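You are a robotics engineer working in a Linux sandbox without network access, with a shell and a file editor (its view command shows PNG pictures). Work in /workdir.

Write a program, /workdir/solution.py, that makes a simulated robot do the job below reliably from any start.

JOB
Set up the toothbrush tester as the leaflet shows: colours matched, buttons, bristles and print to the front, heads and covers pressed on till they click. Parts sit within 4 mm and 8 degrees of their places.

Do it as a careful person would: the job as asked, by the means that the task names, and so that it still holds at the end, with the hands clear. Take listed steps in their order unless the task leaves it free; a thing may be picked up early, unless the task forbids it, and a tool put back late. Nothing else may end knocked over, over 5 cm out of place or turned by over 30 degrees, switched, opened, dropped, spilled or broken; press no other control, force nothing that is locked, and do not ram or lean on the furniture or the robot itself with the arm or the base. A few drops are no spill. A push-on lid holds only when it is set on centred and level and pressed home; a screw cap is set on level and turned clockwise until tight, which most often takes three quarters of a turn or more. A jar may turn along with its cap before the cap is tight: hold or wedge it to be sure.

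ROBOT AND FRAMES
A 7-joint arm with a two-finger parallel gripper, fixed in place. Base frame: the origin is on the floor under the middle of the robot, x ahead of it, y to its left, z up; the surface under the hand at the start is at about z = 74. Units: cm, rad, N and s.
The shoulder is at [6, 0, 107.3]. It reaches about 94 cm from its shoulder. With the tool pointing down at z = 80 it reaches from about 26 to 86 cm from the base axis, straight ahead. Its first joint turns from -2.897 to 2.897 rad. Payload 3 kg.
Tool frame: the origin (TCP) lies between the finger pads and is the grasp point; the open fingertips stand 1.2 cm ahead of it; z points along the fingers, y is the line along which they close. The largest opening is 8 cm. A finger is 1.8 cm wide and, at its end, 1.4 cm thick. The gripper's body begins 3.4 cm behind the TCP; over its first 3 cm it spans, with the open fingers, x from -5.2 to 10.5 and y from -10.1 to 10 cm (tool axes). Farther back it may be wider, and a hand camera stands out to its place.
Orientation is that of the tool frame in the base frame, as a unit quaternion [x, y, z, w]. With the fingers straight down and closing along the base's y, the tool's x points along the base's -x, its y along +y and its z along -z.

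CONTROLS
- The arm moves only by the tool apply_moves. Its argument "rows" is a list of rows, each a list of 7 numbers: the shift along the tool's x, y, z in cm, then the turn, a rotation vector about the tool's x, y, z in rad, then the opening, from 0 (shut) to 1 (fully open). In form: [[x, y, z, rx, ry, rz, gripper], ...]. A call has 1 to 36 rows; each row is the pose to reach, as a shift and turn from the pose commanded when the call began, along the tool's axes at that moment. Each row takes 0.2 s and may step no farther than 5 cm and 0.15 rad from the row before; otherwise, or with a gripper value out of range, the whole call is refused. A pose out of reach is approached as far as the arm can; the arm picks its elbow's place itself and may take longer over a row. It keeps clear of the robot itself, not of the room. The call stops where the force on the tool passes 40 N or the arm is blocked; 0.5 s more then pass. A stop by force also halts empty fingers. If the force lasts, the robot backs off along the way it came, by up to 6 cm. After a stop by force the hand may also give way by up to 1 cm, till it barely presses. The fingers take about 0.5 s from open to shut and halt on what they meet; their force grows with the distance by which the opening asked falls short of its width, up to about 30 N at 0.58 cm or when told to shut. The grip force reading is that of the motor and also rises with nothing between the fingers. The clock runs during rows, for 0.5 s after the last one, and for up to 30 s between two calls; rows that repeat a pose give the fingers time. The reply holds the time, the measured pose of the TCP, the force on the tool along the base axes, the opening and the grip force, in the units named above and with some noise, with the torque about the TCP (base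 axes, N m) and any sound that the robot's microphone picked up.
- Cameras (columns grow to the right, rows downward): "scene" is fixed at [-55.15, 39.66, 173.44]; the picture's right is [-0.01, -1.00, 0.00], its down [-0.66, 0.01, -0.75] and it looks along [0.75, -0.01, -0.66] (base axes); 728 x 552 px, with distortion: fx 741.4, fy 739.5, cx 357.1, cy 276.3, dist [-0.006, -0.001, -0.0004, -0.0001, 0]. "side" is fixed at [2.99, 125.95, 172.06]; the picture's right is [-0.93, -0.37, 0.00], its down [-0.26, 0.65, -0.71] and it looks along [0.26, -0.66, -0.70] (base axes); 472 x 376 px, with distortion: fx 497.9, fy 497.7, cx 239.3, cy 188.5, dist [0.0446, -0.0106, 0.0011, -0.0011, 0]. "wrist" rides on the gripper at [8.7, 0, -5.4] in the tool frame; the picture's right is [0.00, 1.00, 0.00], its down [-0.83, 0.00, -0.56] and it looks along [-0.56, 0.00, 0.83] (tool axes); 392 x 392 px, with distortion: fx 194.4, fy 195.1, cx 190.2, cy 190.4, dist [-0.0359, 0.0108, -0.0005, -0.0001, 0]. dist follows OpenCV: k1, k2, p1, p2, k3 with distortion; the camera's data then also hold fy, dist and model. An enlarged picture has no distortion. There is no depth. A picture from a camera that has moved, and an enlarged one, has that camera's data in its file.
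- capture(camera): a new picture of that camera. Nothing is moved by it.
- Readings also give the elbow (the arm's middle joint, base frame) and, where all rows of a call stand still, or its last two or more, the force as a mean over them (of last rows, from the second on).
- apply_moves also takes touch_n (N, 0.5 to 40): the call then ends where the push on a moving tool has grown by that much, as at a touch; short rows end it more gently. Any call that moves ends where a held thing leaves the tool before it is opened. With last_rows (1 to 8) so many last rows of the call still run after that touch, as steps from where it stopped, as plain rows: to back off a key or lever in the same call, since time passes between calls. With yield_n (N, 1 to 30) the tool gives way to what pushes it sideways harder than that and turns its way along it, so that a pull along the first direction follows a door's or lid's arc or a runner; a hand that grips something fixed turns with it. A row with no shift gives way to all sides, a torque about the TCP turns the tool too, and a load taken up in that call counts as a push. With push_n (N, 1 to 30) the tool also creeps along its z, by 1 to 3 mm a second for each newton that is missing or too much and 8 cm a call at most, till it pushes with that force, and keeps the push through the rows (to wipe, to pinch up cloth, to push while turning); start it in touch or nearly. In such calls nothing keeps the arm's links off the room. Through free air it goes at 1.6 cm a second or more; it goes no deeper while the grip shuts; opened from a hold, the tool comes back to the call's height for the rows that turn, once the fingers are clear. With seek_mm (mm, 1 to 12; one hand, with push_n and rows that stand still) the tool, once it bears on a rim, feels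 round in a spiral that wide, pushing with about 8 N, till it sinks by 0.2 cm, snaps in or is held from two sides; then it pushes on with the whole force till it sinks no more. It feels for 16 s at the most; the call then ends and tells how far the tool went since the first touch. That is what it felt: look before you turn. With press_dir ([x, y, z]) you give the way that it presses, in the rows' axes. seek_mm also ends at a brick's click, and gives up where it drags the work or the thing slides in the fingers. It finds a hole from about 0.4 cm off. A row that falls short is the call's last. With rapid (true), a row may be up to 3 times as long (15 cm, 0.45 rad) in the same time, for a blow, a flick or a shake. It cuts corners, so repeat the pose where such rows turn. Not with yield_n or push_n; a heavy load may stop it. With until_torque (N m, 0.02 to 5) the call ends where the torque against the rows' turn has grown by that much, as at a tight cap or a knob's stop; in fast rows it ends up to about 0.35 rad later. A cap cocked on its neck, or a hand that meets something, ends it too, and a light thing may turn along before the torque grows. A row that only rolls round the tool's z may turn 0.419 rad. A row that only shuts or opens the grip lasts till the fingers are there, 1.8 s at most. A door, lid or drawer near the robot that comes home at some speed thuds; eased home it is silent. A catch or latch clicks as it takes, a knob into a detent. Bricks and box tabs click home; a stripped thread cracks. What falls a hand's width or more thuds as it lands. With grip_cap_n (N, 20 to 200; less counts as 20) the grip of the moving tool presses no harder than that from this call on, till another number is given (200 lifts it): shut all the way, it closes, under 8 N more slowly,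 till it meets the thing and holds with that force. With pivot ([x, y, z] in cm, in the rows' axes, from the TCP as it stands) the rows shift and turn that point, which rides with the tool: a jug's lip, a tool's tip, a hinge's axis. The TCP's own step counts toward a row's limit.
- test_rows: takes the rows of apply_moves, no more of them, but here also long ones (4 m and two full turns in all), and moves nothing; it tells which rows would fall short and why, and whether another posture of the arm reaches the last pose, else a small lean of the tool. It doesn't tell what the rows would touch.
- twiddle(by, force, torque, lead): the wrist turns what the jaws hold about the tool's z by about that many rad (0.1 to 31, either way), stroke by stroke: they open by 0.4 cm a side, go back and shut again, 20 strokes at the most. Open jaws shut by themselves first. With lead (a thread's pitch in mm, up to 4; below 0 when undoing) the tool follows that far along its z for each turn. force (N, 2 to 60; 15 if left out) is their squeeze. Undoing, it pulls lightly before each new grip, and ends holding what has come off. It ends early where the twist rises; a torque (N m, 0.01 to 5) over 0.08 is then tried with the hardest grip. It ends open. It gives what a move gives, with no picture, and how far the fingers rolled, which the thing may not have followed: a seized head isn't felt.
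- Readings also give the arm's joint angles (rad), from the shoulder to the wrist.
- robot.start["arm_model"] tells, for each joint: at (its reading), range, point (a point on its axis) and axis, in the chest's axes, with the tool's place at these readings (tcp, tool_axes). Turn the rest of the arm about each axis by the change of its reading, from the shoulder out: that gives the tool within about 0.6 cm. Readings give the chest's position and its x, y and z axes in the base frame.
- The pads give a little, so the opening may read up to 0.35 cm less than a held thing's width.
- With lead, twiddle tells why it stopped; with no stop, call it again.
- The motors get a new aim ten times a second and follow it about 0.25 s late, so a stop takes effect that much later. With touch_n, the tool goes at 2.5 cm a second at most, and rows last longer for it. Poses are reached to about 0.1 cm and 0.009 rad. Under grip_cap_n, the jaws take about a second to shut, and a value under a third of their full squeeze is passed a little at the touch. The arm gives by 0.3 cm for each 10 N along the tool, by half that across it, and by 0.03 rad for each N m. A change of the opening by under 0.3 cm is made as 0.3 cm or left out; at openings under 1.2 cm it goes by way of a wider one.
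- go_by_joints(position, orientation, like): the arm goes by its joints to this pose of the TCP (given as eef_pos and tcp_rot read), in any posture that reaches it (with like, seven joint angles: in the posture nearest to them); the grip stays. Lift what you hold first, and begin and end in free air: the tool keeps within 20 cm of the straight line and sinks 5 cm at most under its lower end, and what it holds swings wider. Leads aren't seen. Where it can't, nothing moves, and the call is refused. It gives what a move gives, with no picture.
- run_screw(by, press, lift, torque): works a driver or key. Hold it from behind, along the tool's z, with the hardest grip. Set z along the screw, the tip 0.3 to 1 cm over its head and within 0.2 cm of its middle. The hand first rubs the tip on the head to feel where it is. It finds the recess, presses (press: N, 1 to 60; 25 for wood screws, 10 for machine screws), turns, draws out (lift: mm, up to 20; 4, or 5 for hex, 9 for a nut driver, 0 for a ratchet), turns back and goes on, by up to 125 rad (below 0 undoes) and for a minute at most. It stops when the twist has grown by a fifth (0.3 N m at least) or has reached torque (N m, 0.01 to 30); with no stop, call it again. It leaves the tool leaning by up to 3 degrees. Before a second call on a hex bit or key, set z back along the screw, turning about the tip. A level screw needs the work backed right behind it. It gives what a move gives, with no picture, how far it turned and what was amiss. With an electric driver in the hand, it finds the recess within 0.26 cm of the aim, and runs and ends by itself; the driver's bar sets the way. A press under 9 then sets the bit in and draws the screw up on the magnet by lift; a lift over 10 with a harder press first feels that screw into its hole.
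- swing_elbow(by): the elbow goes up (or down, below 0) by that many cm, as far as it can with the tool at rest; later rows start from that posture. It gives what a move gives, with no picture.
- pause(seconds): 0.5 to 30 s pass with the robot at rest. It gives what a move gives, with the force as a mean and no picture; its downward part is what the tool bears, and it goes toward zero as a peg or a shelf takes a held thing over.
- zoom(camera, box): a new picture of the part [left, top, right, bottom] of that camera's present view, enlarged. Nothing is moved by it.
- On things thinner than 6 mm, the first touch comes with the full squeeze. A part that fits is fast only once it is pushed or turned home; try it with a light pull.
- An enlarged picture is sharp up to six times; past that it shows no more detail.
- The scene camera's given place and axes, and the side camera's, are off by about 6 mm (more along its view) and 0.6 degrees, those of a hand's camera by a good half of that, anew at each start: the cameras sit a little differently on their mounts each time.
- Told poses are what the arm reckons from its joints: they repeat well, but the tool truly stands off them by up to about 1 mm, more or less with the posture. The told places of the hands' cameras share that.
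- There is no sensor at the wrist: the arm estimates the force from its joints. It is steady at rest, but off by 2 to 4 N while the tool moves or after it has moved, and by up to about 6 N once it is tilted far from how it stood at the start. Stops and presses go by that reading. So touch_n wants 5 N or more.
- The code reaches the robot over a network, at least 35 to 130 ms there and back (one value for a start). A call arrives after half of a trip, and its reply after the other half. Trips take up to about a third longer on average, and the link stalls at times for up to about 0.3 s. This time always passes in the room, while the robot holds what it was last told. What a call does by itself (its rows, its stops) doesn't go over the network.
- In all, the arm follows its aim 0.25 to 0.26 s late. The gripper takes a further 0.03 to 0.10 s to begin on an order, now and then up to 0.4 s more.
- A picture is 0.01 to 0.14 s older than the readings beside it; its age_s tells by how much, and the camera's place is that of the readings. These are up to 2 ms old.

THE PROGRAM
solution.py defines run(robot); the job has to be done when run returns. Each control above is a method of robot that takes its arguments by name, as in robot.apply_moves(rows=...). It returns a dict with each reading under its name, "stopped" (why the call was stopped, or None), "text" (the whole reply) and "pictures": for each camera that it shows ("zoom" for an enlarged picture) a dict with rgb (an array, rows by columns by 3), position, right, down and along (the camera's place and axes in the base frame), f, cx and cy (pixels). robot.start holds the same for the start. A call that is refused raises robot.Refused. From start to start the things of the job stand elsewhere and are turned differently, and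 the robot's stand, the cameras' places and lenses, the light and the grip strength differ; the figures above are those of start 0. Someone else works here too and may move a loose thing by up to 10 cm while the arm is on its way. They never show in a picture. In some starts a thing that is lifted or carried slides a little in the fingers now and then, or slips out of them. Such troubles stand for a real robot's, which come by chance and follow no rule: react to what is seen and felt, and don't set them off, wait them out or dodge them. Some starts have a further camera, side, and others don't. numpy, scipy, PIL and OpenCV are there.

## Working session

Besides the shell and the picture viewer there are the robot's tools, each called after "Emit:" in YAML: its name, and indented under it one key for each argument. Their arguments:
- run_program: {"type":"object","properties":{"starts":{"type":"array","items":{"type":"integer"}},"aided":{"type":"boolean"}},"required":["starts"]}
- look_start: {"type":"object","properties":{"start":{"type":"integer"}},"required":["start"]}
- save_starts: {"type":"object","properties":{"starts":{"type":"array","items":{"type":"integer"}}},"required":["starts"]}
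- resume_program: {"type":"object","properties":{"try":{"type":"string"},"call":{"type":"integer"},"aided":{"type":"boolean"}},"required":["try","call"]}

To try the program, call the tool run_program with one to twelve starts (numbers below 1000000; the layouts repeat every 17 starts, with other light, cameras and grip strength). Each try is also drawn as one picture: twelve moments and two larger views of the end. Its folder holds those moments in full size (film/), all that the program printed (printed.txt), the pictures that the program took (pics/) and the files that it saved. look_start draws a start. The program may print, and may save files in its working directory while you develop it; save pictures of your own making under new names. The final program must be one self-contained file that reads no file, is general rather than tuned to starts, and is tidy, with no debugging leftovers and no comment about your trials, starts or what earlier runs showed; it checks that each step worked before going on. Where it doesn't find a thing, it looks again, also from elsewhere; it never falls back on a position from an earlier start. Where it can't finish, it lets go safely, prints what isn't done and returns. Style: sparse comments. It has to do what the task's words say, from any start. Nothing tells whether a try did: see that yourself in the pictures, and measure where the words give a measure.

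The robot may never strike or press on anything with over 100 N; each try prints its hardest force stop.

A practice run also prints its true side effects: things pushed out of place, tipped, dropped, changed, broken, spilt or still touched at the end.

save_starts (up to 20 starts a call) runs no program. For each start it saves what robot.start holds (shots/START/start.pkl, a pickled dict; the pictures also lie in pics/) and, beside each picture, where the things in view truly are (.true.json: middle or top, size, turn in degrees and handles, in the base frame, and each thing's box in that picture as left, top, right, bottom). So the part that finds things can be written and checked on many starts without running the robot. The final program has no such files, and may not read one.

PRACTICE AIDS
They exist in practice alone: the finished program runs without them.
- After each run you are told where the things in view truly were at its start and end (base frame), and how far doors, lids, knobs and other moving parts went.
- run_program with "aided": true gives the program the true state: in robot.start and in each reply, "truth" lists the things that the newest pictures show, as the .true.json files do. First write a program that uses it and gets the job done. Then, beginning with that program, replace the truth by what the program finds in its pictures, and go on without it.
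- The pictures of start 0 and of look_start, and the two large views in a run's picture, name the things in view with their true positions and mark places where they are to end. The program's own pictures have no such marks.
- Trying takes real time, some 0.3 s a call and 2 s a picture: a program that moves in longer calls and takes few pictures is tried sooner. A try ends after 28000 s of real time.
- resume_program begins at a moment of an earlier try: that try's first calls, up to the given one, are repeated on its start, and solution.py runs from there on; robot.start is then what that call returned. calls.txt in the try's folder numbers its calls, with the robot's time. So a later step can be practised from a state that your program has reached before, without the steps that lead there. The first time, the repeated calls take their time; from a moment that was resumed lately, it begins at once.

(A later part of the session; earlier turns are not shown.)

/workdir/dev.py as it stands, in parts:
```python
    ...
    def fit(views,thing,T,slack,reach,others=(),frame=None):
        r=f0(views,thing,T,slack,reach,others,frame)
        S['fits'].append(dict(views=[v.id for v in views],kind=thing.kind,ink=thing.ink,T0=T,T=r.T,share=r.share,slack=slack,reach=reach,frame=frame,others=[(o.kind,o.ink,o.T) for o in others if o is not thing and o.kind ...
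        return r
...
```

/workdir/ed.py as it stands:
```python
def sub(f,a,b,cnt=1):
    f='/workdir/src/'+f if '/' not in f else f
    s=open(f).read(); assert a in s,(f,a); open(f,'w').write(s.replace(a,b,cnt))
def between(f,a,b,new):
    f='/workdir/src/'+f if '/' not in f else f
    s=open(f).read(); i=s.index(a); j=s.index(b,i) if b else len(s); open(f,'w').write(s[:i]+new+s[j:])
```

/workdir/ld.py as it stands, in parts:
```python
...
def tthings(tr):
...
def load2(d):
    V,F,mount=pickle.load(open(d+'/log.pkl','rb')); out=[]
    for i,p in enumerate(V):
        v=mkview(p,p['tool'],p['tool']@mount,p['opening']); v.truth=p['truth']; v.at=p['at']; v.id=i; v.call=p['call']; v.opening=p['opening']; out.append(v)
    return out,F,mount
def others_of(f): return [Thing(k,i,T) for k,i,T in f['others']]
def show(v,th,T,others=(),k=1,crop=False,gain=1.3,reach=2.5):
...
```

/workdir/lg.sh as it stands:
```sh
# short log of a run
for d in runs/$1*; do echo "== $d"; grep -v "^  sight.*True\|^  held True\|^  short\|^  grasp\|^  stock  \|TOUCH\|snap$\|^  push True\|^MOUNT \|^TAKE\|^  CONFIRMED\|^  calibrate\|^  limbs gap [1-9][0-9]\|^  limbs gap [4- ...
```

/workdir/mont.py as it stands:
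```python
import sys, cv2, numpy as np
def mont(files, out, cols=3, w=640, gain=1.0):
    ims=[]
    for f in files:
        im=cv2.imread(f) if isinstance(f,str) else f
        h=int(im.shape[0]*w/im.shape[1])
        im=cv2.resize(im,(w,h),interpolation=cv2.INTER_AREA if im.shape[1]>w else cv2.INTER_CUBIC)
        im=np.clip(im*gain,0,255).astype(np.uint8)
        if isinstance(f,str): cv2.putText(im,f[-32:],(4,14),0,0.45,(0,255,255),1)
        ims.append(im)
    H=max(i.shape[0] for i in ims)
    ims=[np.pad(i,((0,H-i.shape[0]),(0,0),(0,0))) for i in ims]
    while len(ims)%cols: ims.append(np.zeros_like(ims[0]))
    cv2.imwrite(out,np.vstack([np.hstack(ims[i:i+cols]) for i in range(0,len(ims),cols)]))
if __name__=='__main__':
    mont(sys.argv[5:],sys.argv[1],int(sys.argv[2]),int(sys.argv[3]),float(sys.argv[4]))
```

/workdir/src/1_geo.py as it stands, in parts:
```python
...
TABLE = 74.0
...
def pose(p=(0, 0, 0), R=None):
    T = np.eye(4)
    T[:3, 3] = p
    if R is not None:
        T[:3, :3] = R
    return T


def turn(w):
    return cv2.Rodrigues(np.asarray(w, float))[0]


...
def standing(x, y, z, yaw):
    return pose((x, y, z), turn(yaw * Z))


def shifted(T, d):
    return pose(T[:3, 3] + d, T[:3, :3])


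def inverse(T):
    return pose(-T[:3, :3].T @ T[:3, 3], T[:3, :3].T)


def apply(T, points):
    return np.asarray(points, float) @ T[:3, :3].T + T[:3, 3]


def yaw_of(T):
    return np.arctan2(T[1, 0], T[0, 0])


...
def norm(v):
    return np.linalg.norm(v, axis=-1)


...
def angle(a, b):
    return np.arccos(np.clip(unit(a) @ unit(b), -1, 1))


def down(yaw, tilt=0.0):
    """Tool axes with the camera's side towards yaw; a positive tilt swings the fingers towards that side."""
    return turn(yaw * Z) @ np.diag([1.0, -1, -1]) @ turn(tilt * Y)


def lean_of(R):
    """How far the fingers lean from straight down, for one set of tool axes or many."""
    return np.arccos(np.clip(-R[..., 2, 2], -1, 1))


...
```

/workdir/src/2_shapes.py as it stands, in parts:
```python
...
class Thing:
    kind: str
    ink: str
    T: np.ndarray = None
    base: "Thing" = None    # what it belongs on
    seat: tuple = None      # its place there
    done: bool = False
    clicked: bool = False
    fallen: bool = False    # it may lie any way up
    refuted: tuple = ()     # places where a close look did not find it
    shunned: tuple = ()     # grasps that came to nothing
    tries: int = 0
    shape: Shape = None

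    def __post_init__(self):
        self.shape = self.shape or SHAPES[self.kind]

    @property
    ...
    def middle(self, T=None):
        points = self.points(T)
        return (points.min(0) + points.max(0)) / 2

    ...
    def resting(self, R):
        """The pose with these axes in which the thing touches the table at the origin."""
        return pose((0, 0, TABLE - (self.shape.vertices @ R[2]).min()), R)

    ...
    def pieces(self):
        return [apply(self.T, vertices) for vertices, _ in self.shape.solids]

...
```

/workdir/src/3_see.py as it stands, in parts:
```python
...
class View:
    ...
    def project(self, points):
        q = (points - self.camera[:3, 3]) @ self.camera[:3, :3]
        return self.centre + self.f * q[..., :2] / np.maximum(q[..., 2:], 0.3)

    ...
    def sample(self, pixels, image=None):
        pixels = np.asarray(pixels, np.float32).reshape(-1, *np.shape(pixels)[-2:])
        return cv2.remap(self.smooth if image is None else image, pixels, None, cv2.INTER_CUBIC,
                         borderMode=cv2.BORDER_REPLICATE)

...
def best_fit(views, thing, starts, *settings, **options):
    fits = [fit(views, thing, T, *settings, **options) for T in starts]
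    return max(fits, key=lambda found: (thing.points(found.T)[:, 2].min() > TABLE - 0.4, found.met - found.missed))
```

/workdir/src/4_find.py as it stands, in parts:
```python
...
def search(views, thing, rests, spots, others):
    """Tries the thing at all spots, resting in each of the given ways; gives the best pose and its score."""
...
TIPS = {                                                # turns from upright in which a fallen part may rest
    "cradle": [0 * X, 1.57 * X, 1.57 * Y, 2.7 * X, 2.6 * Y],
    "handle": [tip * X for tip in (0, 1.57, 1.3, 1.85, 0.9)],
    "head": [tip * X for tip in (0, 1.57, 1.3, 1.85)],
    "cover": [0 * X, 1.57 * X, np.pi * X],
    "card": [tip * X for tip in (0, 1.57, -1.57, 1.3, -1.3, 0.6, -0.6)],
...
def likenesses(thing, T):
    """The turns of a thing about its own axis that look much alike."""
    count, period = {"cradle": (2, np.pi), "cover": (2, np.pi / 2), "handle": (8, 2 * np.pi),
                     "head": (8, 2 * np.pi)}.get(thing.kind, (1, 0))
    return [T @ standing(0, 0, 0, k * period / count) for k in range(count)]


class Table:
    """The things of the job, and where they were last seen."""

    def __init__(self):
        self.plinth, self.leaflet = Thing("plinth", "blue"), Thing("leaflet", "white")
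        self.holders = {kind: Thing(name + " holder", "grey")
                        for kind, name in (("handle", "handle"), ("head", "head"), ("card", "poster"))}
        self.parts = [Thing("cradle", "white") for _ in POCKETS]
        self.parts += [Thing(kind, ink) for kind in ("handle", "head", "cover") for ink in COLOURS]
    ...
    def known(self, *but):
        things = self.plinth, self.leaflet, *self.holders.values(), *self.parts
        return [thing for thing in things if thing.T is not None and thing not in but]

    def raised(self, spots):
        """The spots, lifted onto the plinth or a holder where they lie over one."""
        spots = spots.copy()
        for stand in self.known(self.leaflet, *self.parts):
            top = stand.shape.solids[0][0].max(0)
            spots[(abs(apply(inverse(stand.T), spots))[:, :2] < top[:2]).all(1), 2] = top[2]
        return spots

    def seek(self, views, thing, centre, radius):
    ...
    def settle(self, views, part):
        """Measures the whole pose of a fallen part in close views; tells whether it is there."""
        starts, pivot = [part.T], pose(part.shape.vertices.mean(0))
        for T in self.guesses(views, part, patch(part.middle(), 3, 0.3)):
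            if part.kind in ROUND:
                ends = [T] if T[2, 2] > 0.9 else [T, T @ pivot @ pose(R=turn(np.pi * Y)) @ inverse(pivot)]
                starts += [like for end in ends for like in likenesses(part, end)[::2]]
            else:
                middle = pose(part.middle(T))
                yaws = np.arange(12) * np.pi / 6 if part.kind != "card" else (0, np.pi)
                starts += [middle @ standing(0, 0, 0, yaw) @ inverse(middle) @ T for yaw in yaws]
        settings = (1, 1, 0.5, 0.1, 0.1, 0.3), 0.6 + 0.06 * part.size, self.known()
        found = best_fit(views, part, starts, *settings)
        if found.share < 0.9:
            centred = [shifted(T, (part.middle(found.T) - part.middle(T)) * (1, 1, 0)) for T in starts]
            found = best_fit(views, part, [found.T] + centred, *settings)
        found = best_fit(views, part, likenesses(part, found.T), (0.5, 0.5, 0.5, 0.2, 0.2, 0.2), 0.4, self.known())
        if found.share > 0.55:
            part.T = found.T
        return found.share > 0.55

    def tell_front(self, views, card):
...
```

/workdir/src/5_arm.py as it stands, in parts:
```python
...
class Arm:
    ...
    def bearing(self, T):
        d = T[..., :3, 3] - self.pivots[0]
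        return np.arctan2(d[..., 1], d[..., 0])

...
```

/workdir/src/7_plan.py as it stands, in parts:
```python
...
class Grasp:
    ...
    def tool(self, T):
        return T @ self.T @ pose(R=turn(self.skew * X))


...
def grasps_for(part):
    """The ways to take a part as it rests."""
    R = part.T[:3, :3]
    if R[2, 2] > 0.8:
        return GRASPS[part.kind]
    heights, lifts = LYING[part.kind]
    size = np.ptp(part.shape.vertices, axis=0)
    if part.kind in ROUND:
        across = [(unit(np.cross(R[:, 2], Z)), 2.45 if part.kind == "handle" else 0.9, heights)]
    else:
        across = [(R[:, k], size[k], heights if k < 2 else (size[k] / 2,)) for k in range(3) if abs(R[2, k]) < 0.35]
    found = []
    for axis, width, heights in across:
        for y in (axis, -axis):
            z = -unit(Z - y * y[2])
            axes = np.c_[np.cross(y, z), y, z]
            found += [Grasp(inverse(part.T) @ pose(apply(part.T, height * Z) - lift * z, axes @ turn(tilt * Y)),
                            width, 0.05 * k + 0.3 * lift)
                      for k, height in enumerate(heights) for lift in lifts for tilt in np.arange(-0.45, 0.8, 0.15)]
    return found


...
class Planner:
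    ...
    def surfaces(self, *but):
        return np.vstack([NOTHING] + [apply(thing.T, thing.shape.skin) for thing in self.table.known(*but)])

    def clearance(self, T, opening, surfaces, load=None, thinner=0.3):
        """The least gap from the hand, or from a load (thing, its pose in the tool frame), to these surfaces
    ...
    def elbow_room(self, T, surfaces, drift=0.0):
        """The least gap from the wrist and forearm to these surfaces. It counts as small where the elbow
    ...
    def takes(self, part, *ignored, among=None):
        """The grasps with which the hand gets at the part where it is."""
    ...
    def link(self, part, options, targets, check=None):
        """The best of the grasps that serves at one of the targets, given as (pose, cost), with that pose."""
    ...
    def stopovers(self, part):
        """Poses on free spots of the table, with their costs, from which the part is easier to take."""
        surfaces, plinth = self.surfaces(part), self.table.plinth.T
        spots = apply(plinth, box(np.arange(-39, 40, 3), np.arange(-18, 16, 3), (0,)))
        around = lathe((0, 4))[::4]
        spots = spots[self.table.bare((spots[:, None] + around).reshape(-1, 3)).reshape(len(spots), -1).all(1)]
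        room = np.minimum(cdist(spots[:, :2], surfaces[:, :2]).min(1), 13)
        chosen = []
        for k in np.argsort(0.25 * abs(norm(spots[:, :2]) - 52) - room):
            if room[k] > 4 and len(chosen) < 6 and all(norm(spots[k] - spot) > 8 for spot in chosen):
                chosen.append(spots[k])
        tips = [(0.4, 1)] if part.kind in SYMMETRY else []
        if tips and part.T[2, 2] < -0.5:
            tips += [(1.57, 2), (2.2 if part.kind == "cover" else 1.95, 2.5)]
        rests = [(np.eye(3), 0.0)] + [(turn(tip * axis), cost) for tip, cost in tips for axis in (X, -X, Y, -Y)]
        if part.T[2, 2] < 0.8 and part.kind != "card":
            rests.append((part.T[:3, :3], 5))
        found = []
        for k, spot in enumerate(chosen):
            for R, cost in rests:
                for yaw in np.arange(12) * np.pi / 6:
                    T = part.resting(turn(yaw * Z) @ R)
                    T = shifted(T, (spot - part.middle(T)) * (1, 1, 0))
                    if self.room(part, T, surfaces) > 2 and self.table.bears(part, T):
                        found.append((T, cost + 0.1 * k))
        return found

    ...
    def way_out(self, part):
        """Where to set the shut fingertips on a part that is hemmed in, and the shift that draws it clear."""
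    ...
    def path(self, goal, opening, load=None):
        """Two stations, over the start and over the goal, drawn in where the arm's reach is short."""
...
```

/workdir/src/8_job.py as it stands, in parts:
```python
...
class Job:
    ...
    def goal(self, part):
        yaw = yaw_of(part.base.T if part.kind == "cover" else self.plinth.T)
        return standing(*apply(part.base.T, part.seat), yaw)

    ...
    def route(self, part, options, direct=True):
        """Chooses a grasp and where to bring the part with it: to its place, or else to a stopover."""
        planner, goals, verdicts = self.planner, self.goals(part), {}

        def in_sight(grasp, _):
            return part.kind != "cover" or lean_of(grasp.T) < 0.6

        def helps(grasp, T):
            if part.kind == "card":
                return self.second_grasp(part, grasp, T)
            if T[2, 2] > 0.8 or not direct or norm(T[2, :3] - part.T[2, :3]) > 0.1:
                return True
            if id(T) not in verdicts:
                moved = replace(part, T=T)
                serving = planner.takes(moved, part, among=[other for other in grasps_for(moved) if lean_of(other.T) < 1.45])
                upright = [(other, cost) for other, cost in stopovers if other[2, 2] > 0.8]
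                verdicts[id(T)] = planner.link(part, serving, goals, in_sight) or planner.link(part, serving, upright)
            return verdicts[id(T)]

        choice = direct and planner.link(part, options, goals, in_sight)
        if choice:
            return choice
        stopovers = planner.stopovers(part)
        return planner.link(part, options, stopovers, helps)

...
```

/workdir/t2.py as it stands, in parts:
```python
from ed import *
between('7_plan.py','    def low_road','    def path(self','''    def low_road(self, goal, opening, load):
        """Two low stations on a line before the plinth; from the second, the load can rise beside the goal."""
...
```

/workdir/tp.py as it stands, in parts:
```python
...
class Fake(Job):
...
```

```bash
cd /workdir; sh lg.sh 024 150 22
```

```text
== runs/024_start221
PLAN [(2, 4.4), (4, 4), (8, 5)]
FORCED DROP cradle h 4.4 at uv [-17.9 -18.7   4.7]
the cradle slipped out
SURVEY call 98
FORCED DROP pink handle h 4 at uv [-19.8  -6.2   4.5]
the pink handle slipped out
SURVEY call 178
  stock pink handle err [-0.43  0.61 -0.6 ] yaw 41.0 tilt 0.0/0 share 1.00 v57
FORCED DROP black head h 5 at uv [26.9 -6.9  5.8]
the black head slipped out
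SURVEY call 315
  stock black head err [ 0.79 -0.27 -1.25] yaw 58.0 tilt 0.0/0 share 1.00 v96
not done: teal cover, pink cover, black cover, card
END calls 374 t 617.4 done 9
== runs/024_start222
PLAN [(0, 4.4), (5, 6), (7, 9)]
FORCED DROP cradle h 4.4 at uv [ -4.4 -15.4   6.6]
the cradle slipped out
SURVEY call 48
  stock cradle err [ 0.13 -0.66 -0.07] yaw -1.0 tilt 154.7/0 share 1.00 v18
the cradle is not where it seemed to be
SURVEY call 78
  stock cradle err [-0.89  0.44  0.  ] yaw 89.0 tilt 0.0/0 share 1.00 v26
FORCED DROP black handle h 6 at uv [-33.9  10.1   6.8]
the black handle slipped out
SURVEY call 223
  stock black handle err [ 0.56 -2.46 -2.38] yaw 65.0 tilt 51.6/0 share 1.00 v73
   [264] {} uv [-32.5   7.7  27.2] F [-0.1, 0.2, 1.5] op 0.0 in row 4: the held thing left the tool 
the black handle slipped out
SURVEY call 264
   !! black toothbrush handle [35.5, 80.1, 76.2] -122.0 -> [37.9, 85.3, 75.3] -131.0 tilt 90 uv [-28.5  25.6   1.4]
  stock black handle err [-2.78 -0.15  1.18] yaw -19.0 tilt 106.0/90 share 1.00 v85
the camera does not get at the black handle
SURVEY call 287
  stock black handle err [-2.78 -0.15  1.18] yaw -19.0 tilt 106.0/90 share 1.00 v91
the camera does not get at the black handle
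SURVEY call 310
== runs/024_start223
PLAN [(2, 0), (5, 8), (6, 0)]
  stock cradle err [-0.63 -0.18  0.  ] yaw -86.0 tilt 0.0/0 share 0.99 v5
   [52] {} uv [-25.9  12.9  15.4] F [-2.7, -1.6, -0.7] op 0.0 in row 4: the held thing left the tool 
the cradle slipped out
SURVEY call 52
  examined err [0.01 0.08 0.03] yaw 0.5 tilt 3.1/0 up [-0.05  0.    1.  ] uv [  1.4 -15.2   1.7] share 0.92 v22
FORCED DROP cradle h 0 at uv [ 7.8 -1.2 13. ]
   [134] {} uv [ 7.8 -1.2 15.5] F [-1.8, -1.0, 0.0] op 0.0  thud
the cradle slipped out
SURVEY call 136
  examined err [ 0.08  0.04 -0.62] yaw 0.2 tilt 147.6/11 up [-0.54 -0.01 -0.84] uv [ 7.5 -1.1  4. ] share 0.62 v46
  sight cradle False err [ 0.08  0.04 -0.62] yaw 0.2 tilt 147.6/11 share 0.32 v47
  examined err [-0.16  0.22 -0.92] yaw -0.2 tilt 168.3/11 up [-0.2   0.   -0.98] uv [ 7.6 -1.2  3.5] share 0.91 v50
SET_DOWN cradle call 182 t 336.7
  examined err [0.   0.05 0.05] yaw 65.3 tilt 90.3/90 up [-1.   -0.01 -0.  ] uv [-23.4   9.2   2.1] share 0.97 v56
SET_DOWN cradle call 210 t 397.6
FORCED DROP black handle h 8 at uv [-34.4  -5.7   8.6]
the black handle slipped out
SURVEY call 307
FORCED DROP teal head h 0 at uv [-7.9 -1.2 23.6]
   [369] {} uv [-7.8 -1.2 28.3] F [-2.5, -1.7, -0.6] op 0.0  thud
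the teal head slipped out
== runs/024_start224
PLAN [(0, 0), (3, 6), (6, 0)]
FORCED DROP cradle h 0 at uv [-7.8 -1.2  8.3]
the cradle slipped out
SURVEY call 49
  stock black cover err [-0.43  0.51  0.05] yaw 24.0 tilt 0.0/0 share 1.00 v18
  examined err [ 0.01  0.01 -0.05] yaw -0.4 tilt 1.0/0 up [-0.   -0.02  1.  ] uv [-6.9  0.5  4.6] share 1.00 v21
  limbs gap 2.6 dev 0.2 q [ 1.37  0.86 -0.02  1.6   0.04  0.69 -3.08]
FORCED DROP teal handle h 6 at uv [-31.6  -0.8   6.6]
the teal handle slipped out
SURVEY call 151
  stock teal cover err [-30.97  51.5    0.05] yaw -4.5 tilt 0.0/0 share 1.00 v48
FORCED DROP teal head h 0 at uv [-7.8 -1.2 23.5]
   [260] {} uv [-7.9 -1.1 28.4] F [-1.2, -0.1, 0.4] op 0.0  thud
the teal head slipped out
SURVEY call 261
  examined err [-0.03  0.02  0.03] yaw -80.9 tilt 90.5/91 up [-1.    0.05 -0.01] uv [ -6.4 -12.3   0.8] share 0.96 v85
SET_DOWN teal head call 298 t 482.9
  examined err [-0.01  0.08 -0.05] yaw -22.6 tilt 90.6/91 up [-1.    0.   -0.01] uv [-33.1 -18.    0.7] share 0.94 v91
not done: teal cover, pink cover, black cover, card
END calls 402 t 655.7 done 9
== runs/024_start225
PLAN [(0, 0), (4, 4), (8, 9)]
FORCED DROP cradle h 0 at uv [-7.3 -1.7  8.3]
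the cradle slipped out
SURVEY call 57
FORCED DROP pink handle h 4 at uv [-23.1  -5.9   4.4]
the pink handle slipped out
SURVEY call 188
FORCED DROP black head h 9 at uv [27.1 -4.1  9.4]
the black head slipped out
SURVEY call 326
not done: teal cover, pink cover, black cover, card
END calls 382 t 664.6 done 9
== runs/024_start226
PLAN [(2, 0), (3, 0), (7, 0)]
FORCED DROP cradle h 0 at uv [ 7.8 -1.2  8.3]
the cradle slipped out
SURVEY call 88
  examined err [-0.52 -0.47 -1.62] yaw 0.3 tilt 90.2/0 up [-0.03  1.   -0.  ] uv [ 6.3 -3.2  2.9] share 0.66 v35
FREE cradle call 116 t 198.9
the cradle is hemmed in
SURVEY call 116
  stock black cover err [-0.32  0.56  0.05] yaw -38.2 tilt 0.0/0 share 1.00 v40
  examined err [ 0.04  0.07 -0.87] yaw 0.3 tilt 179.3/0 up [-0.01  0.01 -1.  ] uv [ 6.3 -1.9  3.6] share 0.89 v43
SET_DOWN cradle call 154 t 289.6
  examined err [0.02 0.17 0.15] yaw -80.1 tilt 90.0/90 up [-1. -0.  0.] uv [-18.9 -17.    2. ] share 0.99 v49
SET_DOWN cradle call 181 t 348.7
FORCED DROP teal handle h 0 at uv [-7.9 -1.2 18.6]
   [231] {} uv [-7.9 -1.1 30.4] F [-0.1, 0.8, 0.9] op 0.0  thud
the teal handle slipped out
SURVEY call 232
  stock teal handle err [-1.54 -1.76  0.06] yaw 172.0 tilt 90.0/90 share 1.00 v69
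  examined err [-0.    0.07  0.13] yaw -0.1 tilt 90.5/90 up [-0.03  1.   -0.01] uv [-14.9   8.4   1.4] share 0.89 v72
  limbs gap 3.5 dev 0.3 q [ 1.    1.27  0.07  0.8  -0.05  1.22 -3.01]
SET_DOWN teal handle call 269 t 521.3
SET_DOWN black handle call 339 t 641.0
== runs/024_start227
PLAN [(2, 4.4), (3, 6), (8, 0)]
FORCED DROP cradle h 4.4 at uv [-32.9 -13.1   6.6]
the cradle slipped out
SURVEY call 91
FORCED DROP teal handle h 6 at uv [-31.1   7.7   6.6]
the teal handle slipped out
SURVEY call 153
  stock teal handle err [-0.3  -0.56 -0.6 ] yaw 50.0 tilt 0.0/0 share 0.99 v48
FORCED DROP black head h 0 at uv [ 7.8 -1.1 23.5]
   [312] {} uv [ 7.9 -1.1 28.4] F [0.2, -1.5, -1.1] op 0.0  thud
the black head slipped out
SURVEY call 313
  stock black head err [-0.7   0.74  0.1 ] yaw -178.0 tilt 90.0/94 share 1.00 v96
  examined err [-0.01  0.06 -0.09] yaw 0.1 tilt 94.2/94 up [-0.   -1.   -0.07] uv [21.6  0.1  0.7] share 0.96 v99
FREE black head call 340 t 575.4
the black head is hemmed in
SURVEY call 340
  examined err [-0.03  0.06 -0.03] yaw 0.2 tilt 94.3/94 up [ 0.   -1.   -0.07] uv [21.5  0.1  0.8] share 0.98 v107
FREE black head call 367 t 637.6
the black head is hemmed in
SURVEY call 367
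  stock black head err [-0.7   0.74  0.1 ] yaw -178.0 tilt 90.0/94 share 1.00 v112
== runs/024_start228
PLAN [(1, 3.5), (3, 4), (6, 15)]
FORCED DROP cradle h 3.5 at uv [ -1.2 -18.    4.2]
the cradle slipped out
SURVEY call 71
   [107] {} uv [-19.3  -7.7   4.6] F [0.6, -0.1, -3.5] op 0.0 in row 4: the held thing left the tool 
the cradle slipped out
SURVEY call 107
FORCED DROP teal handle h 4 at uv [-27.8  10.4   4.3]
the teal handle slipped out
SURVEY call 186
the teal handle did not go on
SURVEY call 263
   [267] {} uv [-29.7  -4.6  40.5] F [0.2, -0.6, -2.8] op 0.0 in row 12: the held thing left the tool thud
the teal handle slipped out
the teal handle was not found
SURVEY call 267
   !! teal toothbrush handle [8.3, 56.7, 76.0] 118.0 -> [9.2, 55.8, 75.4] 115.0 tilt 90 uv [-27.9 -15.6   1.4]
  stock teal handle err [ 1.61  0.81 -0.04] yaw 5.0 tilt 90.0/90 share 1.00 v82
  examined err [-0.03  0.01 -0.  ] yaw 0.2 tilt 90.2/90 up [ 0.9  -0.45 -0.  ] uv [-28.1 -15.1   1.4] share 0.91 v85
FORCED DROP teal head h 15 at uv [30.5 -2.8 15.4]
   [377] {} uv [-7.8 -1.1 28.3] F [1.7, -1.5, 0.0] op 0.0  thud
the teal head slipped out
```

```bash
cd /workdir; grep -n "" runs/024_start228/out.txt | sed -n '/FORCED DROP teal handle/,/SURVEY call 267/p' | cut -c1-190 | head -50; sh lg.sh 024_start228 150 60 | tail -22;  sh lg.sh 024_start226 150 60 | tail -6; sh lg.sh 024_start223 150 60 | tail -8; cat ld.py
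```

```text
63:FORCED DROP teal handle h 4 at uv [-27.8  10.4   4.3]
64:  grasp [-0.    0.02 11.97] yaw -90 lean 0.00 opening 0.0 share 0.92 v53
65:the teal handle slipped out
66:SURVEY call 186
67:  stock  share 1.00 v58
68:TAKE teal handle call 206 t 368.5
69:  examined err [-0.   -0.02  0.1 ] yaw -114.5 tilt 0.1/0 up [0. 0. 1.] uv [-27.8  10.3   8.1] share 0.93 v61
70:  sight teal handle True err [-0.   -0.02  0.1 ] yaw -114.6 tilt 0.1/0 share 0.77 v62
71:  grasp [-0.   -0.01 11.99] yaw -119 lean 0.00 opening 2.3 share 0.93 v62
72:  held True op 2.3 slip [-0.01 -0.03 -0.02] [0.24 0.1  0.03] err [-0.08  0.    0.09] yaw -114.7 tilt 0.2/1 share 0.72 v63
73:MOUNT teal handle call 225 t 413.3
74:  held True op 2.3 slip [-0.   -0.02 -0.02] [0.46 0.15 0.2 ] err [-0.03  0.01  0.08] yaw -114.6 tilt 0.4/0 share 0.78 v64
75:  sight cradle True err [-0.05  0.08  0.05] yaw -0.1 tilt 0.1/0 share 1.00 v65
76:  held True op 2.3 slip [ 0.   -0.02 -0.02] [0.45 0.16 0.19] err [0.01 0.   0.1 ] yaw -115.1 tilt 0.2/0 share 0.77 v66
77:  sight cradle True err [-0.01  0.04  0.06] yaw -0.1 tilt 0.1/0 share 1.00 v67
78:   [236] {'touch_n': 11} uv [-7.6 -1.2 17.5] F [0.4, -3.1, -0.8] op 2.3 in row 10: TOUCH 
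79:  held True op 2.3 slip [ 0.06 -0.02 -0.04] [ 0.55  0.27 -1.87] err [-0.09 -0.01  0.08] yaw -112.9 tilt 0.2/0 share 0.78 v68
80:  held True op 2.3 slip [ 0.02 -0.02 -0.12] [ 0.16  0.1  -4.08] err [ 0.02 -0.03  0.09] yaw -113.8 tilt 0.3/0 share 0.74 v69
81:  sight cradle True err [-0.01  0.06  0.06] yaw -0.0 tilt 0.1/0 share 1.00 v70
82:   [244] {'touch_n': 11} uv [-7.8 -1.2 17.4] F [-1.7, -3.8, 0.2] op 2.3 in row 9: TOUCH 
83:  held True op 2.3 slip [ 0.02 -0.02 -0.12] [ 0.33  0.18 -4.41] err [-0.02 -0.06  0.08] yaw -113.0 tilt 0.1/0 share 0.77 v71
84:  held True op 2.3 slip [ 0.05 -0.02 -0.21] [ 0.47  0.37 -5.77] err [-0.03 -0.04  0.04] yaw -111.6 tilt 0.5/1 share 0.77 v72
85:  sight cradle True err [-0.03  0.06  0.06] yaw -0.1 tilt 0.1/0 share 1.00 v73
86:   [252] {'touch_n': 11} uv [-7.8 -1.1 17.3] F [-0.6, -1.4, -0.5] op 2.3 in row 10: TOUCH 
87:  held True op 2.3 slip [ 0.05 -0.02 -0.21] [ 0.52  0.39 -5.85] err [ 0.   -0.06  0.08] yaw -112.1 tilt 0.2/0 share 0.78 v74
88:  held True op 2.3 slip [ 0.08 -0.03 -0.33] [ 0.07  0.45 -8.51] err [-0.03 -0.07  0.06] yaw -109.9 tilt 0.2/0 share 0.75 v75
89:  sight cradle True err [ 0.04 -0.01  0.06] yaw -0.1 tilt 0.1/0 share 1.00 v76
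90:   [260] {'touch_n': 11} uv [-7.7 -1.2 17.2] F [-1.5, -0.8, 0.4] op 2.3 in row 9: TOUCH 
91:  held True op 2.3 slip [ 0.08 -0.03 -0.33] [ 0.04  0.5  -8.49] err [-0.01 -0.01  0.09] yaw -110.1 tilt 0.3/0 share 0.74 v77
92:the teal handle did not go on
93:SURVEY call 263
94:   [267] {} uv [-29.7  -4.6  40.5] F [0.2, -0.6, -2.8] op 0.0 in row 12: the held thing left the tool thud
95:the teal handle slipped out
96:TAKE teal handle call 267 t 538.8
97:the teal handle was not found
98:SURVEY call 267
DRAG teal head call 431 t 830.3
   !! teal brush head [60.8, 28.3, 75.4] -15.0 -> [63.3, 27.6, 74.7] -178.0 tilt 88 uv [30.3  2.8  0.7]
  examined err [-0.01 -0.02  0.07] yaw -0.4 tilt 87.0/88 up [-0.18  0.98  0.05] uv [30.3  2.8  0.7] share 0.88 v130
FREE teal head call 444 t 875.4
DRAG teal head call 444 t 875.4
   !! teal brush head [63.3, 27.6, 74.7] -178.0 -> [65.4, 25.2, 74.8] -13.0 tilt 90 uv [33.5  2.6  0.8]
  examined err [-0.03 -0.02 -0.  ] yaw -0.4 tilt 93.9/94 up [-0.   -1.   -0.07] uv [33.6  2.5  0.8] share 0.93 v133
FREE teal head call 459 t 917.4
DRAG teal head call 459 t 917.4
   !! teal brush head [65.5, 25.1, 74.8] -12.0 -> [66.4, 24.8, 74.7] -104.0 tilt 91 uv [34.5  3.1  0.7]
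  examined err [ 0.03 -0.02  0.04] yaw -58.5 tilt 91.0/91 up [-1.    0.03 -0.02] uv [34.5  3.   0.8] share 0.97 v136
FREE teal head call 474 t 952.1
DRAG teal head call 474 t 952.1
   !! teal brush head [66.4, 24.8, 74.7] 168.0 -> [68.2, 24.1, 74.7] 70.0 tilt 91 uv [36.2  3.8  0.7]
  examined err [0.03 0.01 0.  ] yaw -74.2 tilt 90.3/91 up [ 1.   -0.02 -0.01] uv [36.2  3.8  0.7] share 0.98 v139
SET_DOWN teal head call 499 t 1009.6
  examined err [-0.06  0.02  0.03] yaw -11.1 tilt 90.9/91 up [ 1.   -0.   -0.02] uv [-24.  -18.    0.7] share 0.99 v145
SET_DOWN teal head call 527 t 1073.0
  sight pink head False err [-0.65  0.19 -0.04] yaw 1.0 tilt 0.0/0 share 0.40 v159
  sight black head False err [-0.64  0.24 -0.04] yaw 1.0 tilt 0.0/0 share 0.44 v170
not done: teal cover, pink cover, black cover, card
END calls 650 t 1280.3 done 9
DRAG pink head call 457 t 848.5
   !! pink brush head [42.2, 34.9, 74.8] 40.0 -> [38.7, 34.5, 74.7] -54.0 tilt 91 uv [  3.  -14.9   0.6]
  examined err [0.02 0.12 0.13] yaw -1.9 tilt 91.1/91 up [ 1.   -0.   -0.02] uv [  2.8 -15.    0.8] share 1.00 v131
SET_DOWN pink head call 478 t 902.1
not done: teal cover, pink cover, black cover, card
END calls 552 t 1031.6 done 9
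the teal head slipped out
SURVEY call 370
  stock teal cover err [-25.06  29.13   0.05] yaw -7.5 tilt 0.0/0 share 1.00 v108
  examined err [0.05 0.02 0.31] yaw -178.4 tilt 87.7/88 up [-0.48 -0.88  0.04] uv [-11.3 -16.9   1.2] share 0.99 v111
SET_DOWN teal head call 408 t 747.2
  examined err [-0.07  0.03  0.14] yaw 0.3 tilt 87.5/88 up [0.01 1.   0.04] uv [-24.1   8.8   0.9] share 0.74 v117
not done: teal cover, pink cover, black cover, card
END calls 510 t 925.2 done 9
import glob, pickle, json
exec(''.join(open(f).read() for f in sorted(glob.glob('/workdir/src/[1-8]*.py'))))
from mont import mont
np.set_printoptions(precision=3,suppress=True,linewidth=200)
def mkview(p,tool,cam,opening=8):
    v=View(p,cam,[apply(tool,q) for q in finger_pieces(opening)+[box((-3, 2.0), (-10, 10), (-5, -3.4))]]); v.tool=tool; return v
def load(d):
    out,T,mount=pickle.load(open(d+'/log.pkl','rb'))
    return [(n,mkview(p,tool,cam)) for n,p,tool,cam in out],T,mount
def bgr(v,gain=1.4): return np.clip(v.rgb[:,:,::-1]*gain,0,255).astype(np.uint8).copy()
def truth(s):
    T={}
    for f in glob.glob(f'/workdir/shots/{s%17}/pics/*.true.json'):
        for t in json.load(open(f))['things']: T[(t['name'],tuple(t['centre']))]=t
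    return list(T.values())

import os
KIND={'brush cradle':('cradle','white'),'back card':('card','sky'),'tester plinth':('plinth','blue'),'leaflet':('leaflet','white')}
def tthings(tr):
    out=[]
    for t in tr:
        n=t['name']; w=n.split()
        kind,ink=KIND.get(n) or ((n,'grey') if 'holder' in n else (w[-1],w[0]))
        T=standing(*t['centre'][:2],t['foot_top_z'][0],np.radians(t['yaw']))
        if kind=='head': T=T@pose((0,0.09,0))
        if kind=='leaflet': T=T@pose((0,-9.65,0))
        if not any(o.kind==kind and o.ink==ink and norm(o.T[:3,3]-T[:3,3])<0.5 for o in out): out.append(Thing(kind,ink,T))
    return out
def runtruth(d):
    s=int(d.split('start')[-1]); tr=truth(s)
    if os.path.exists(d+'/truth.pkl'): tr=pickle.load(open(d+'/truth.pkl','rb'))+tr
    return tthings(tr)
RUNS=['runs/009_start8']+[f'runs/010_start{s}' for s in (1,3,6,9,11,12,13,14)]
def overlay(im,v,th,T=None,col=(0,255,255),k=1):
    T=th.T if T is None else T
    for p,n,ink in outline(v,th,T,step=3):
        for q in v.project(apply(T,p)): cv2.circle(im,(int((q[0]+.5)*k),int((q[1]+.5)*k)),0,col,-1)

def load2(d):
    V,F,mount=pickle.load(open(d+'/log.pkl','rb')); out=[]
    for i,p in enumerate(V):
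        v=mkview(p,p['tool'],p['tool']@mount,p['opening']); v.truth=p['truth']; v.at=p['at']; v.id=i; v.call=p['call']; v.opening=p['opening']; out.append(v)
    return out,F,mount
def others_of(f): return [Thing(k,i,T) for k,i,T in f['others']]
def show(v,th,T,others=(),k=1,crop=False,gain=1.3,reach=2.5):
    im=bgr(v,gain); sc=in_front(v,th,T,others); p,n,found,clear=matches(v,th,T,reach,sc); px=v.project(apply(T,p)); o=np.zeros(2)
    if crop:
        q=v.project(th.points(T)); c=(q.min(0)+q.max(0))/2; h=int(np.ptp(q,axis=0).max()/2+8); o=(c-h).astype(int)
        im=cv2.warpAffine(im,np.float32([[1,0,-o[0]],[0,1,-o[1]]]),(2*h,2*h)); k=392/(2*h)
    im=cv2.resize(im,None,fx=k,fy=k,interpolation=cv2.INTER_CUBIC); s=v.scale(th.middle(T))
    for q,f,nn,c in zip(px,found,n,clear):
        ok=c>.3 and abs((f-q)@nn)<1+.012*s
        cv2.circle(im,tuple(((q-o+.5)*k).astype(int)),1,(0,255,255) if ok else (0,0,255),-1)
    cv2.putText(im,f'v{v.id}',(3,12),0,.4,(0,255,0),1)
    return im
def lastfit(F,vid,kind=None):
    c=[f for f in F if f['views']==[vid] and kind in (None,f['kind'])]; return max(c,key=lambda f:f['share'])
def heldview(v):
    v.blind=v.draw([apply(v.tool,box((-3, 2.0), (-10, 10), (-5, -3.4)))],grow=2+int(v.f/150)); return v
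def fingers(v): return Thing("fingers", "grey", v.at, shape=Shape([(p, None) for p in finger_pieces(v.opening)]))
def vtruth(V,kind,ink=None):
    for v in V:
        for k,i,t in v.truth:
            if k==kind and ink in (None,i): return tthings([t])[0]
```

```bash
cd /workdir; cat > /tmp/s1.py <<'EOF'
import sys; sys.path.insert(0,'/workdir')
from ld import *
V,F,m=load2('runs/024_start228')
fs=[f for f in F if f['views']==[59,60,61] and f['kind']=='handle']
for f in fs[-10:]: print(round(np.degrees(yaw_of(f['T0']))),round(np.degrees(yaw_of(f['T']))),round(f['share'],3),f['T'][:3,3])
t=[t for k,i,t in V[61].truth if (k,i)==('handle','teal')][0]; print(t)
th=tthings([t])[0]
ims=[show(V[i],th,th.T,others_of(fs[-1]),crop=True) for i in (59,60,61)]
cv2.imwrite('v/a.png',np.hstack(ims))
r=fit([V[i] for i in (59,60,61)],th,th.T,(0.5, 0.5, 0.5, 0.2, 0.2, 0.2), 0.4,others_of(fs[-1])); print(r.met,r.missed,np.degrees(yaw_of(r.T)))
for T in likenesses(th,fs[-1]['T']):
    r=fit([V[i] for i in (59,60,61)],th,T,(0.5, 0.5, 0.5, 0.2, 0.2, 0.2), 0.4,others_of(fs[-1])); print(r.met,r.missed,np.degrees(yaw_of(r.T)))
EOF
python /tmp/s1.py
```

```text
90 93 0.208 [37.755 74.556 77.466]
0 -173 0.189 [36.429 74.486 78.574]
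-163 -162 0.933 [27.602 74.067 74.699]
-118 -117 0.933 [27.602 74.067 74.699]
-73 -73 0.827 [27.602 74.066 74.698]
-28 -31 0.82 [27.603 74.064 74.695]
17 16 0.805 [27.602 74.065 74.698]
62 62 0.765 [27.602 74.066 74.698]
107 108 0.873 [27.6   74.068 74.695]
152 153 0.933 [27.602 74.067 74.699]
{'name': 'teal toothbrush handle', 'centre': [27.6, 74.1, 82.0], 'size': [2.7, 2.7, 14.8], 'yaw': -48.0, 'tilt': 0, 'foot_top_z': [74.6, 89.4]}
255 16 -47.757044789563494
207 16 152.53903170995477
207 16 -162.4610088814355
207 16 -117.46102060528351
225 46 -72.83656123234475
229 44 -31.02190995432479
221 52 16.375422658945208
237 73 61.620284690152985
216 29 107.48522442015894
```

View /workdir/v/a.png

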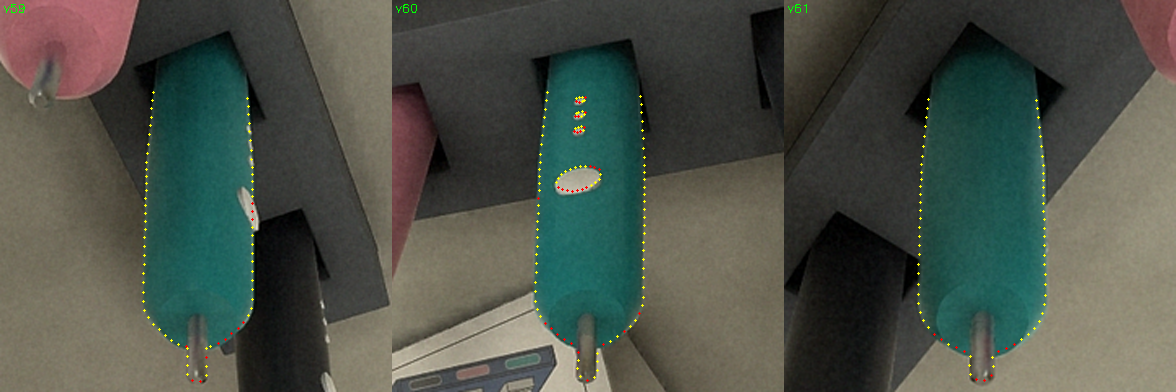

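```bash
cd /workdir; cat > /tmp/s1.py <<'EOF'
import sys; sys.path.insert(0,'/workdir')
from ld import *
rows=[]
for run,vs in (('226',[41,42,43]),('223',[48,49,50])):
    V,F,m=load2('runs/024_start'+run)
    fs=[f for f in F if f['views']==vs and f['kind']=='cradle']
    th=Thing('cradle','white',fs[-1]['T'])
    tr=[t for k,i,t in V[vs[-1]].truth if k=='cradle']; t=min(tr,key=lambda t:norm(t['centre']-th.middle())); print(t)
    ups=[f for f in fs if f['T'][2,2]>.9]; print(len(fs),len(ups),max([f['share'] for f in ups],default=0),[f['T'][:3,3].round(1) for f in ups[:1]+ups[-1:]])
    tt=tthings([t])[0]; r=fit([V[i] for i in vs],tt,tt.T,(1, 1, 0.5, 0.1, 0.1, 0.3),.9,others_of(fs[-1])); print('true start',r.met,r.missed,r.T[:3,3],r.T[2,:3])
    r2=fit([V[i] for i in vs],tt,fs[-1]['T'],(.5,.5,.5,.2,.2,.2),.4,others_of(fs[-1])); print('chosen',r2.met,r2.missed)
    rows.append(np.hstack([show(V[i],th,r.T,others_of(fs[-1]),crop=True,gain=1) for i in vs]))
cv2.imwrite('v/a.png',cv2.resize(np.vstack(rows),None,fx=.8,fy=.8,interpolation=cv2.INTER_AREA))
EOF
python /tmp/s1.py
```

```text
{'name': 'brush cradle', 'centre': [50.2, 41.3, 78.6], 'size': [4.0, 4.8, 3.2], 'yaw': 131.0, 'tilt': 0, 'foot_top_z': [77.0, 80.2]}
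126 28 0.8502994011976048 [array([50.2, 41.4, 77.1]), array([50.2, 41.4, 74. ])]
true start 284 50 [50.236 41.379 77.144] [0.009 0.    1.   ]
chosen 157 182
{'name': 'brush cradle', 'centre': [44.6, 26.5, 78.2], 'size': [4.0, 4.8, 3.2], 'yaw': -45.0, 'tilt': 11, 'foot_top_z': [76.3, 80.2]}
64 12 0.0 [array([45.8, 26.3, 74. ]), array([45.8, 26.3, 74. ])]
true start 266 28 [44.364 26.788 76.706] [-0.193 -0.008  0.981]
chosen 80 136
```

View /workdir/v/a.png

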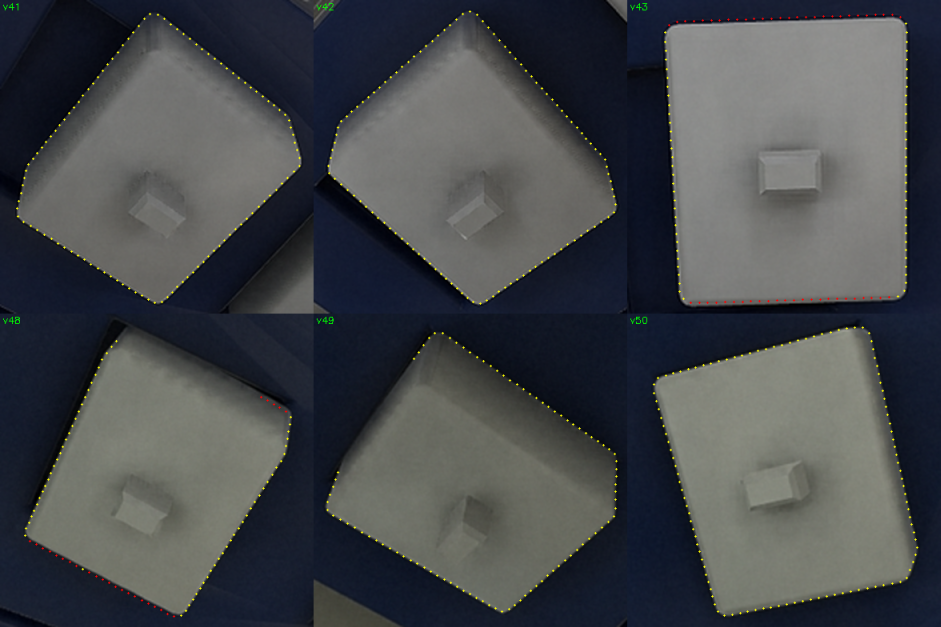

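```bash
cd /workdir; cat > /tmp/e1.py <<'EOF'
import sys; sys.path.insert(0,'/workdir')
from ed import *
sub('4_find.py','''"handle": (8, 2 * np.pi),
                     "head": (8, 2 * np.pi)}''','''"handle": (16, 2 * np.pi),
                     "head": (8, 2 * np.pi)}''')
sub('4_find.py','''starts += [like for end in ends for like in likenesses(part, end)[::2]]''','''starts += [end @ standing(0, 0, 0, k * np.pi / 2) for end in ends for k in range(4)]''')
sub('4_find.py','''    def raised(self, spots):
        """The spots, lifted onto the plinth or a holder where they lie over one."""
        spots = spots.copy()
        for stand in self.known(self.leaflet, *self.parts):
            top = stand.shape.solids[0][0].max(0)
            spots[(abs(apply(inverse(stand.T), spots))[:, :2] < top[:2]).all(1), 2] = top[2]
        return spots
''','''    def ground(self, spots, inset=0.0):
        """The height over the table of the plinth or holder that is under each spot."""
        heights = np.zeros(len(spots))
        for stand in self.known(self.leaflet, *self.parts):
            top = stand.shape.solids[0][0].max(0)
            heights[(abs(apply(inverse(stand.T), spots))[:, :2] < top[:2] - inset).all(1)] = top[2]
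        return heights
''')
sub('4_find.py','''        found = []
        for tip in TIPS[part.kind]:
            rests = [part.resting(turn(yaw * Z) @ turn(tip)) for yaw in np.arange(24) * np.pi / 12]
            lifted = self.raised(spots)
            found.append(search(views, part, rests, np.vstack([spots, lifted[lifted[:, 2] > 0]]), self.known(part)))
''','''        found, heights = [], self.ground(spots)
        in_holder = part.kind in self.holders
        spots = np.vstack([spots[in_holder | (self.ground(spots, 1.5) == 0)], (spots + np.outer(heights, Z))[heights > 0]])
        for tip in TIPS[part.kind]:
            rests = [part.resting(turn(yaw * Z) @ turn(tip)) for yaw in np.arange(24) * np.pi / 12]
            found.append(search(views, part, rests, spots, self.known(part)))
''')
sub('4_find.py','''        found = best_fit(views, part, likenesses(part, found.T), (0.5, 0.5, 0.5, 0.2, 0.2, 0.2), 0.4, self.known())
        if found.share > 0.55:
            part.T = found.T
        return found.share > 0.55
''','''        # A cradle's outline is the same either way up, but its peg cannot be sunk in what it rests on.
        peg = apply(found.T, [3.2 * Z])
        if part.kind == "cradle" and peg[0, 2] < TABLE + self.ground(peg)[0] - 0.4:
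            found.T = found.T @ pose(2.2 * Z, turn(np.pi * X))
        found = best_fit(views, part, likenesses(part, found.T), (0.5, 0.5, 0.5, 0.2, 0.2, 0.2), 0.4, self.known())
        if found.share > 0.55:
            part.T, part.faced = found.T, part.kind != "handle" or shows_button(views, part, found.T)
        return found.share > 0.55
''')
sub('4_find.py','''class Table:''','''def shows_button(views, handle, T):
    """Whether one of the views shows the handle's white button where that pose has it."""
    for view in views:
        if angle(-T[:3, 1], view.camera[:3, 3] - apply(T, 9.5 * Z)) < 1.25:
            button, body = view.sample(view.project(apply(T, [(0, -1.26, 9.5), (0, -1.26, 10.8)])))[0, :, 1]
            if button > 1.3 * body:
                return True
    return False


class Table:''')
sub('2_shapes.py','''    refuted: tuple''','''    faced: bool = True      # it is known which side is its front
    refuted: tuple''')
sub('8_job.py','''        choice = direct and planner.link(''','''        choice = direct and part.faced and planner.link(''')
sub('7_plan.py','''                        found.append((T, cost + 0.1 * k))''','''                        found.append((T, cost + 0.1 * k + (0 if part.faced else angle(T[:3, 1], spot * (1, 1, 0)))))''')
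EOF
python /tmp/e1.py; sh mk.sh; cat > rs.py <<'EOF'
# rebuild an offline state from a run's logged fit:  from rs import *; j,p=state(run,viewid,kind,ink)
from tp import *
def state(run,vid,kind,ink):
    V,F,m=load2(run); n=int(run.split('start')[-1])%17; j=Fake(n); t=j.table
    f=max([f for f in F if f['views'][-1]==vid and (f['kind'],f['ink'])==(kind,ink)][-8:],key=lambda f:f['share'])
    pool=list(f['others']); p=None
    for th in [t.plinth,t.leaflet,*t.holders.values(),*t.parts]:
        x=[o for o in pool if o[:2]==(th.kind,th.ink)]
        if x: th.T=x[0][2]; pool=[o for o in pool if o is not x[0]]
        elif (th.kind,th.ink)==(kind,ink): p=th
    for q in t.parts: q.done=q is not p and q.base is not None and norm(q.T[:3,3]-j.goal(q)[:3,3])<.6
    p.T=f['T']; p.fallen=True; P=t.plinth.T
    j.arm.at=pose((55*np.cos(j.arm.bearing(P)),55*np.sin(j.arm.bearing(P)),114),down(j.arm.bearing(P)+np.pi)); j.arm.aim=j.arm.at.copy()
    return j,p
def plot(j,fn='v/a.png',k=9):
    im=np.full((50*k,90*k,3),255,np.uint8); P=inverse(j.plinth.T)
    for th in j.table.known():
        for pc in th.pieces():
            q=apply(P,pc)[:,:2]; cv2.polylines(im,[cv2.convexHull(((q*(1,-1)+(45,25))*k).astype(np.int32))],True,{'teal':(150,150,0),'pink':(150,0,255)}.get(th.ink,(0,0,0)),1)
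    cv2.imwrite(fn,im)
EOF
cat > /tmp/s1.py <<'EOF'
import sys; sys.path.insert(0,'/workdir')
from rs import *
j,p=state('runs/024_start227',99,'head','black'); plot(j)
S=j.planner.surfaces(p)
print(len(j.planner.takes(p)),j.planner.way_out(p))
for g in grasps_for(p)[::4]:
    T=g.tool(p.T); print(round(lean_of(T),2),T[2,3].round(2),[round(j.planner.clearance(shifted(T,r*Z),1.8,S),2) for r in (0,1.5,3.5)],round(j.planner.elbow_room(T,S),1))
EOF
python /tmp/s1.py
```

```text
0 None
0.45 74.81 [np.float64(-2.43), np.float64(-2.43), np.float64(-2.43)] 6.8
0.15 74.81 [np.float64(-3.1), np.float64(-3.14), np.float64(-3.14)] 3.5
0.75 74.81 [np.float64(-2.55), np.float64(-2.42), np.float64(-2.55)] -0.9
0.0 75.11 [np.float64(-3.17), np.float64(-3.05), np.float64(-3.05)] 3.1
0.6 75.11 [np.float64(-2.95), np.float64(-2.95), np.float64(-3.06)] 1.5
0.15 75.36 [np.float64(-2.84), np.float64(-2.82), np.float64(-2.82)] 3.5
0.45 75.36 [np.float64(-3.27), np.float64(-3.27), np.float64(-3.18)] 2.8
0.3 74.81 [np.float64(-3.21), np.float64(-3.24), np.float64(-3.24)] -1.0
0.3 74.81 [np.float64(-2.63), np.float64(-2.53), np.float64(-2.53)] 5.6
0.45 75.11 [np.float64(-3.18), np.float64(-3.18), np.float64(-3.18)] -1.0
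0.15 75.11 [np.float64(-2.82), np.float64(-2.82), np.float64(-2.82)] 3.4
0.75 75.11 [np.float64(-1.97), np.float64(-1.97), np.float64(-1.97)] 7.2
0.0 75.36 [np.float64(-3.14), np.float64(-3.05), np.float64(-3.05)] 3.3
0.6 75.36 [np.float64(-2.23), np.float64(-2.23), np.float64(-2.16)] 7.7
```

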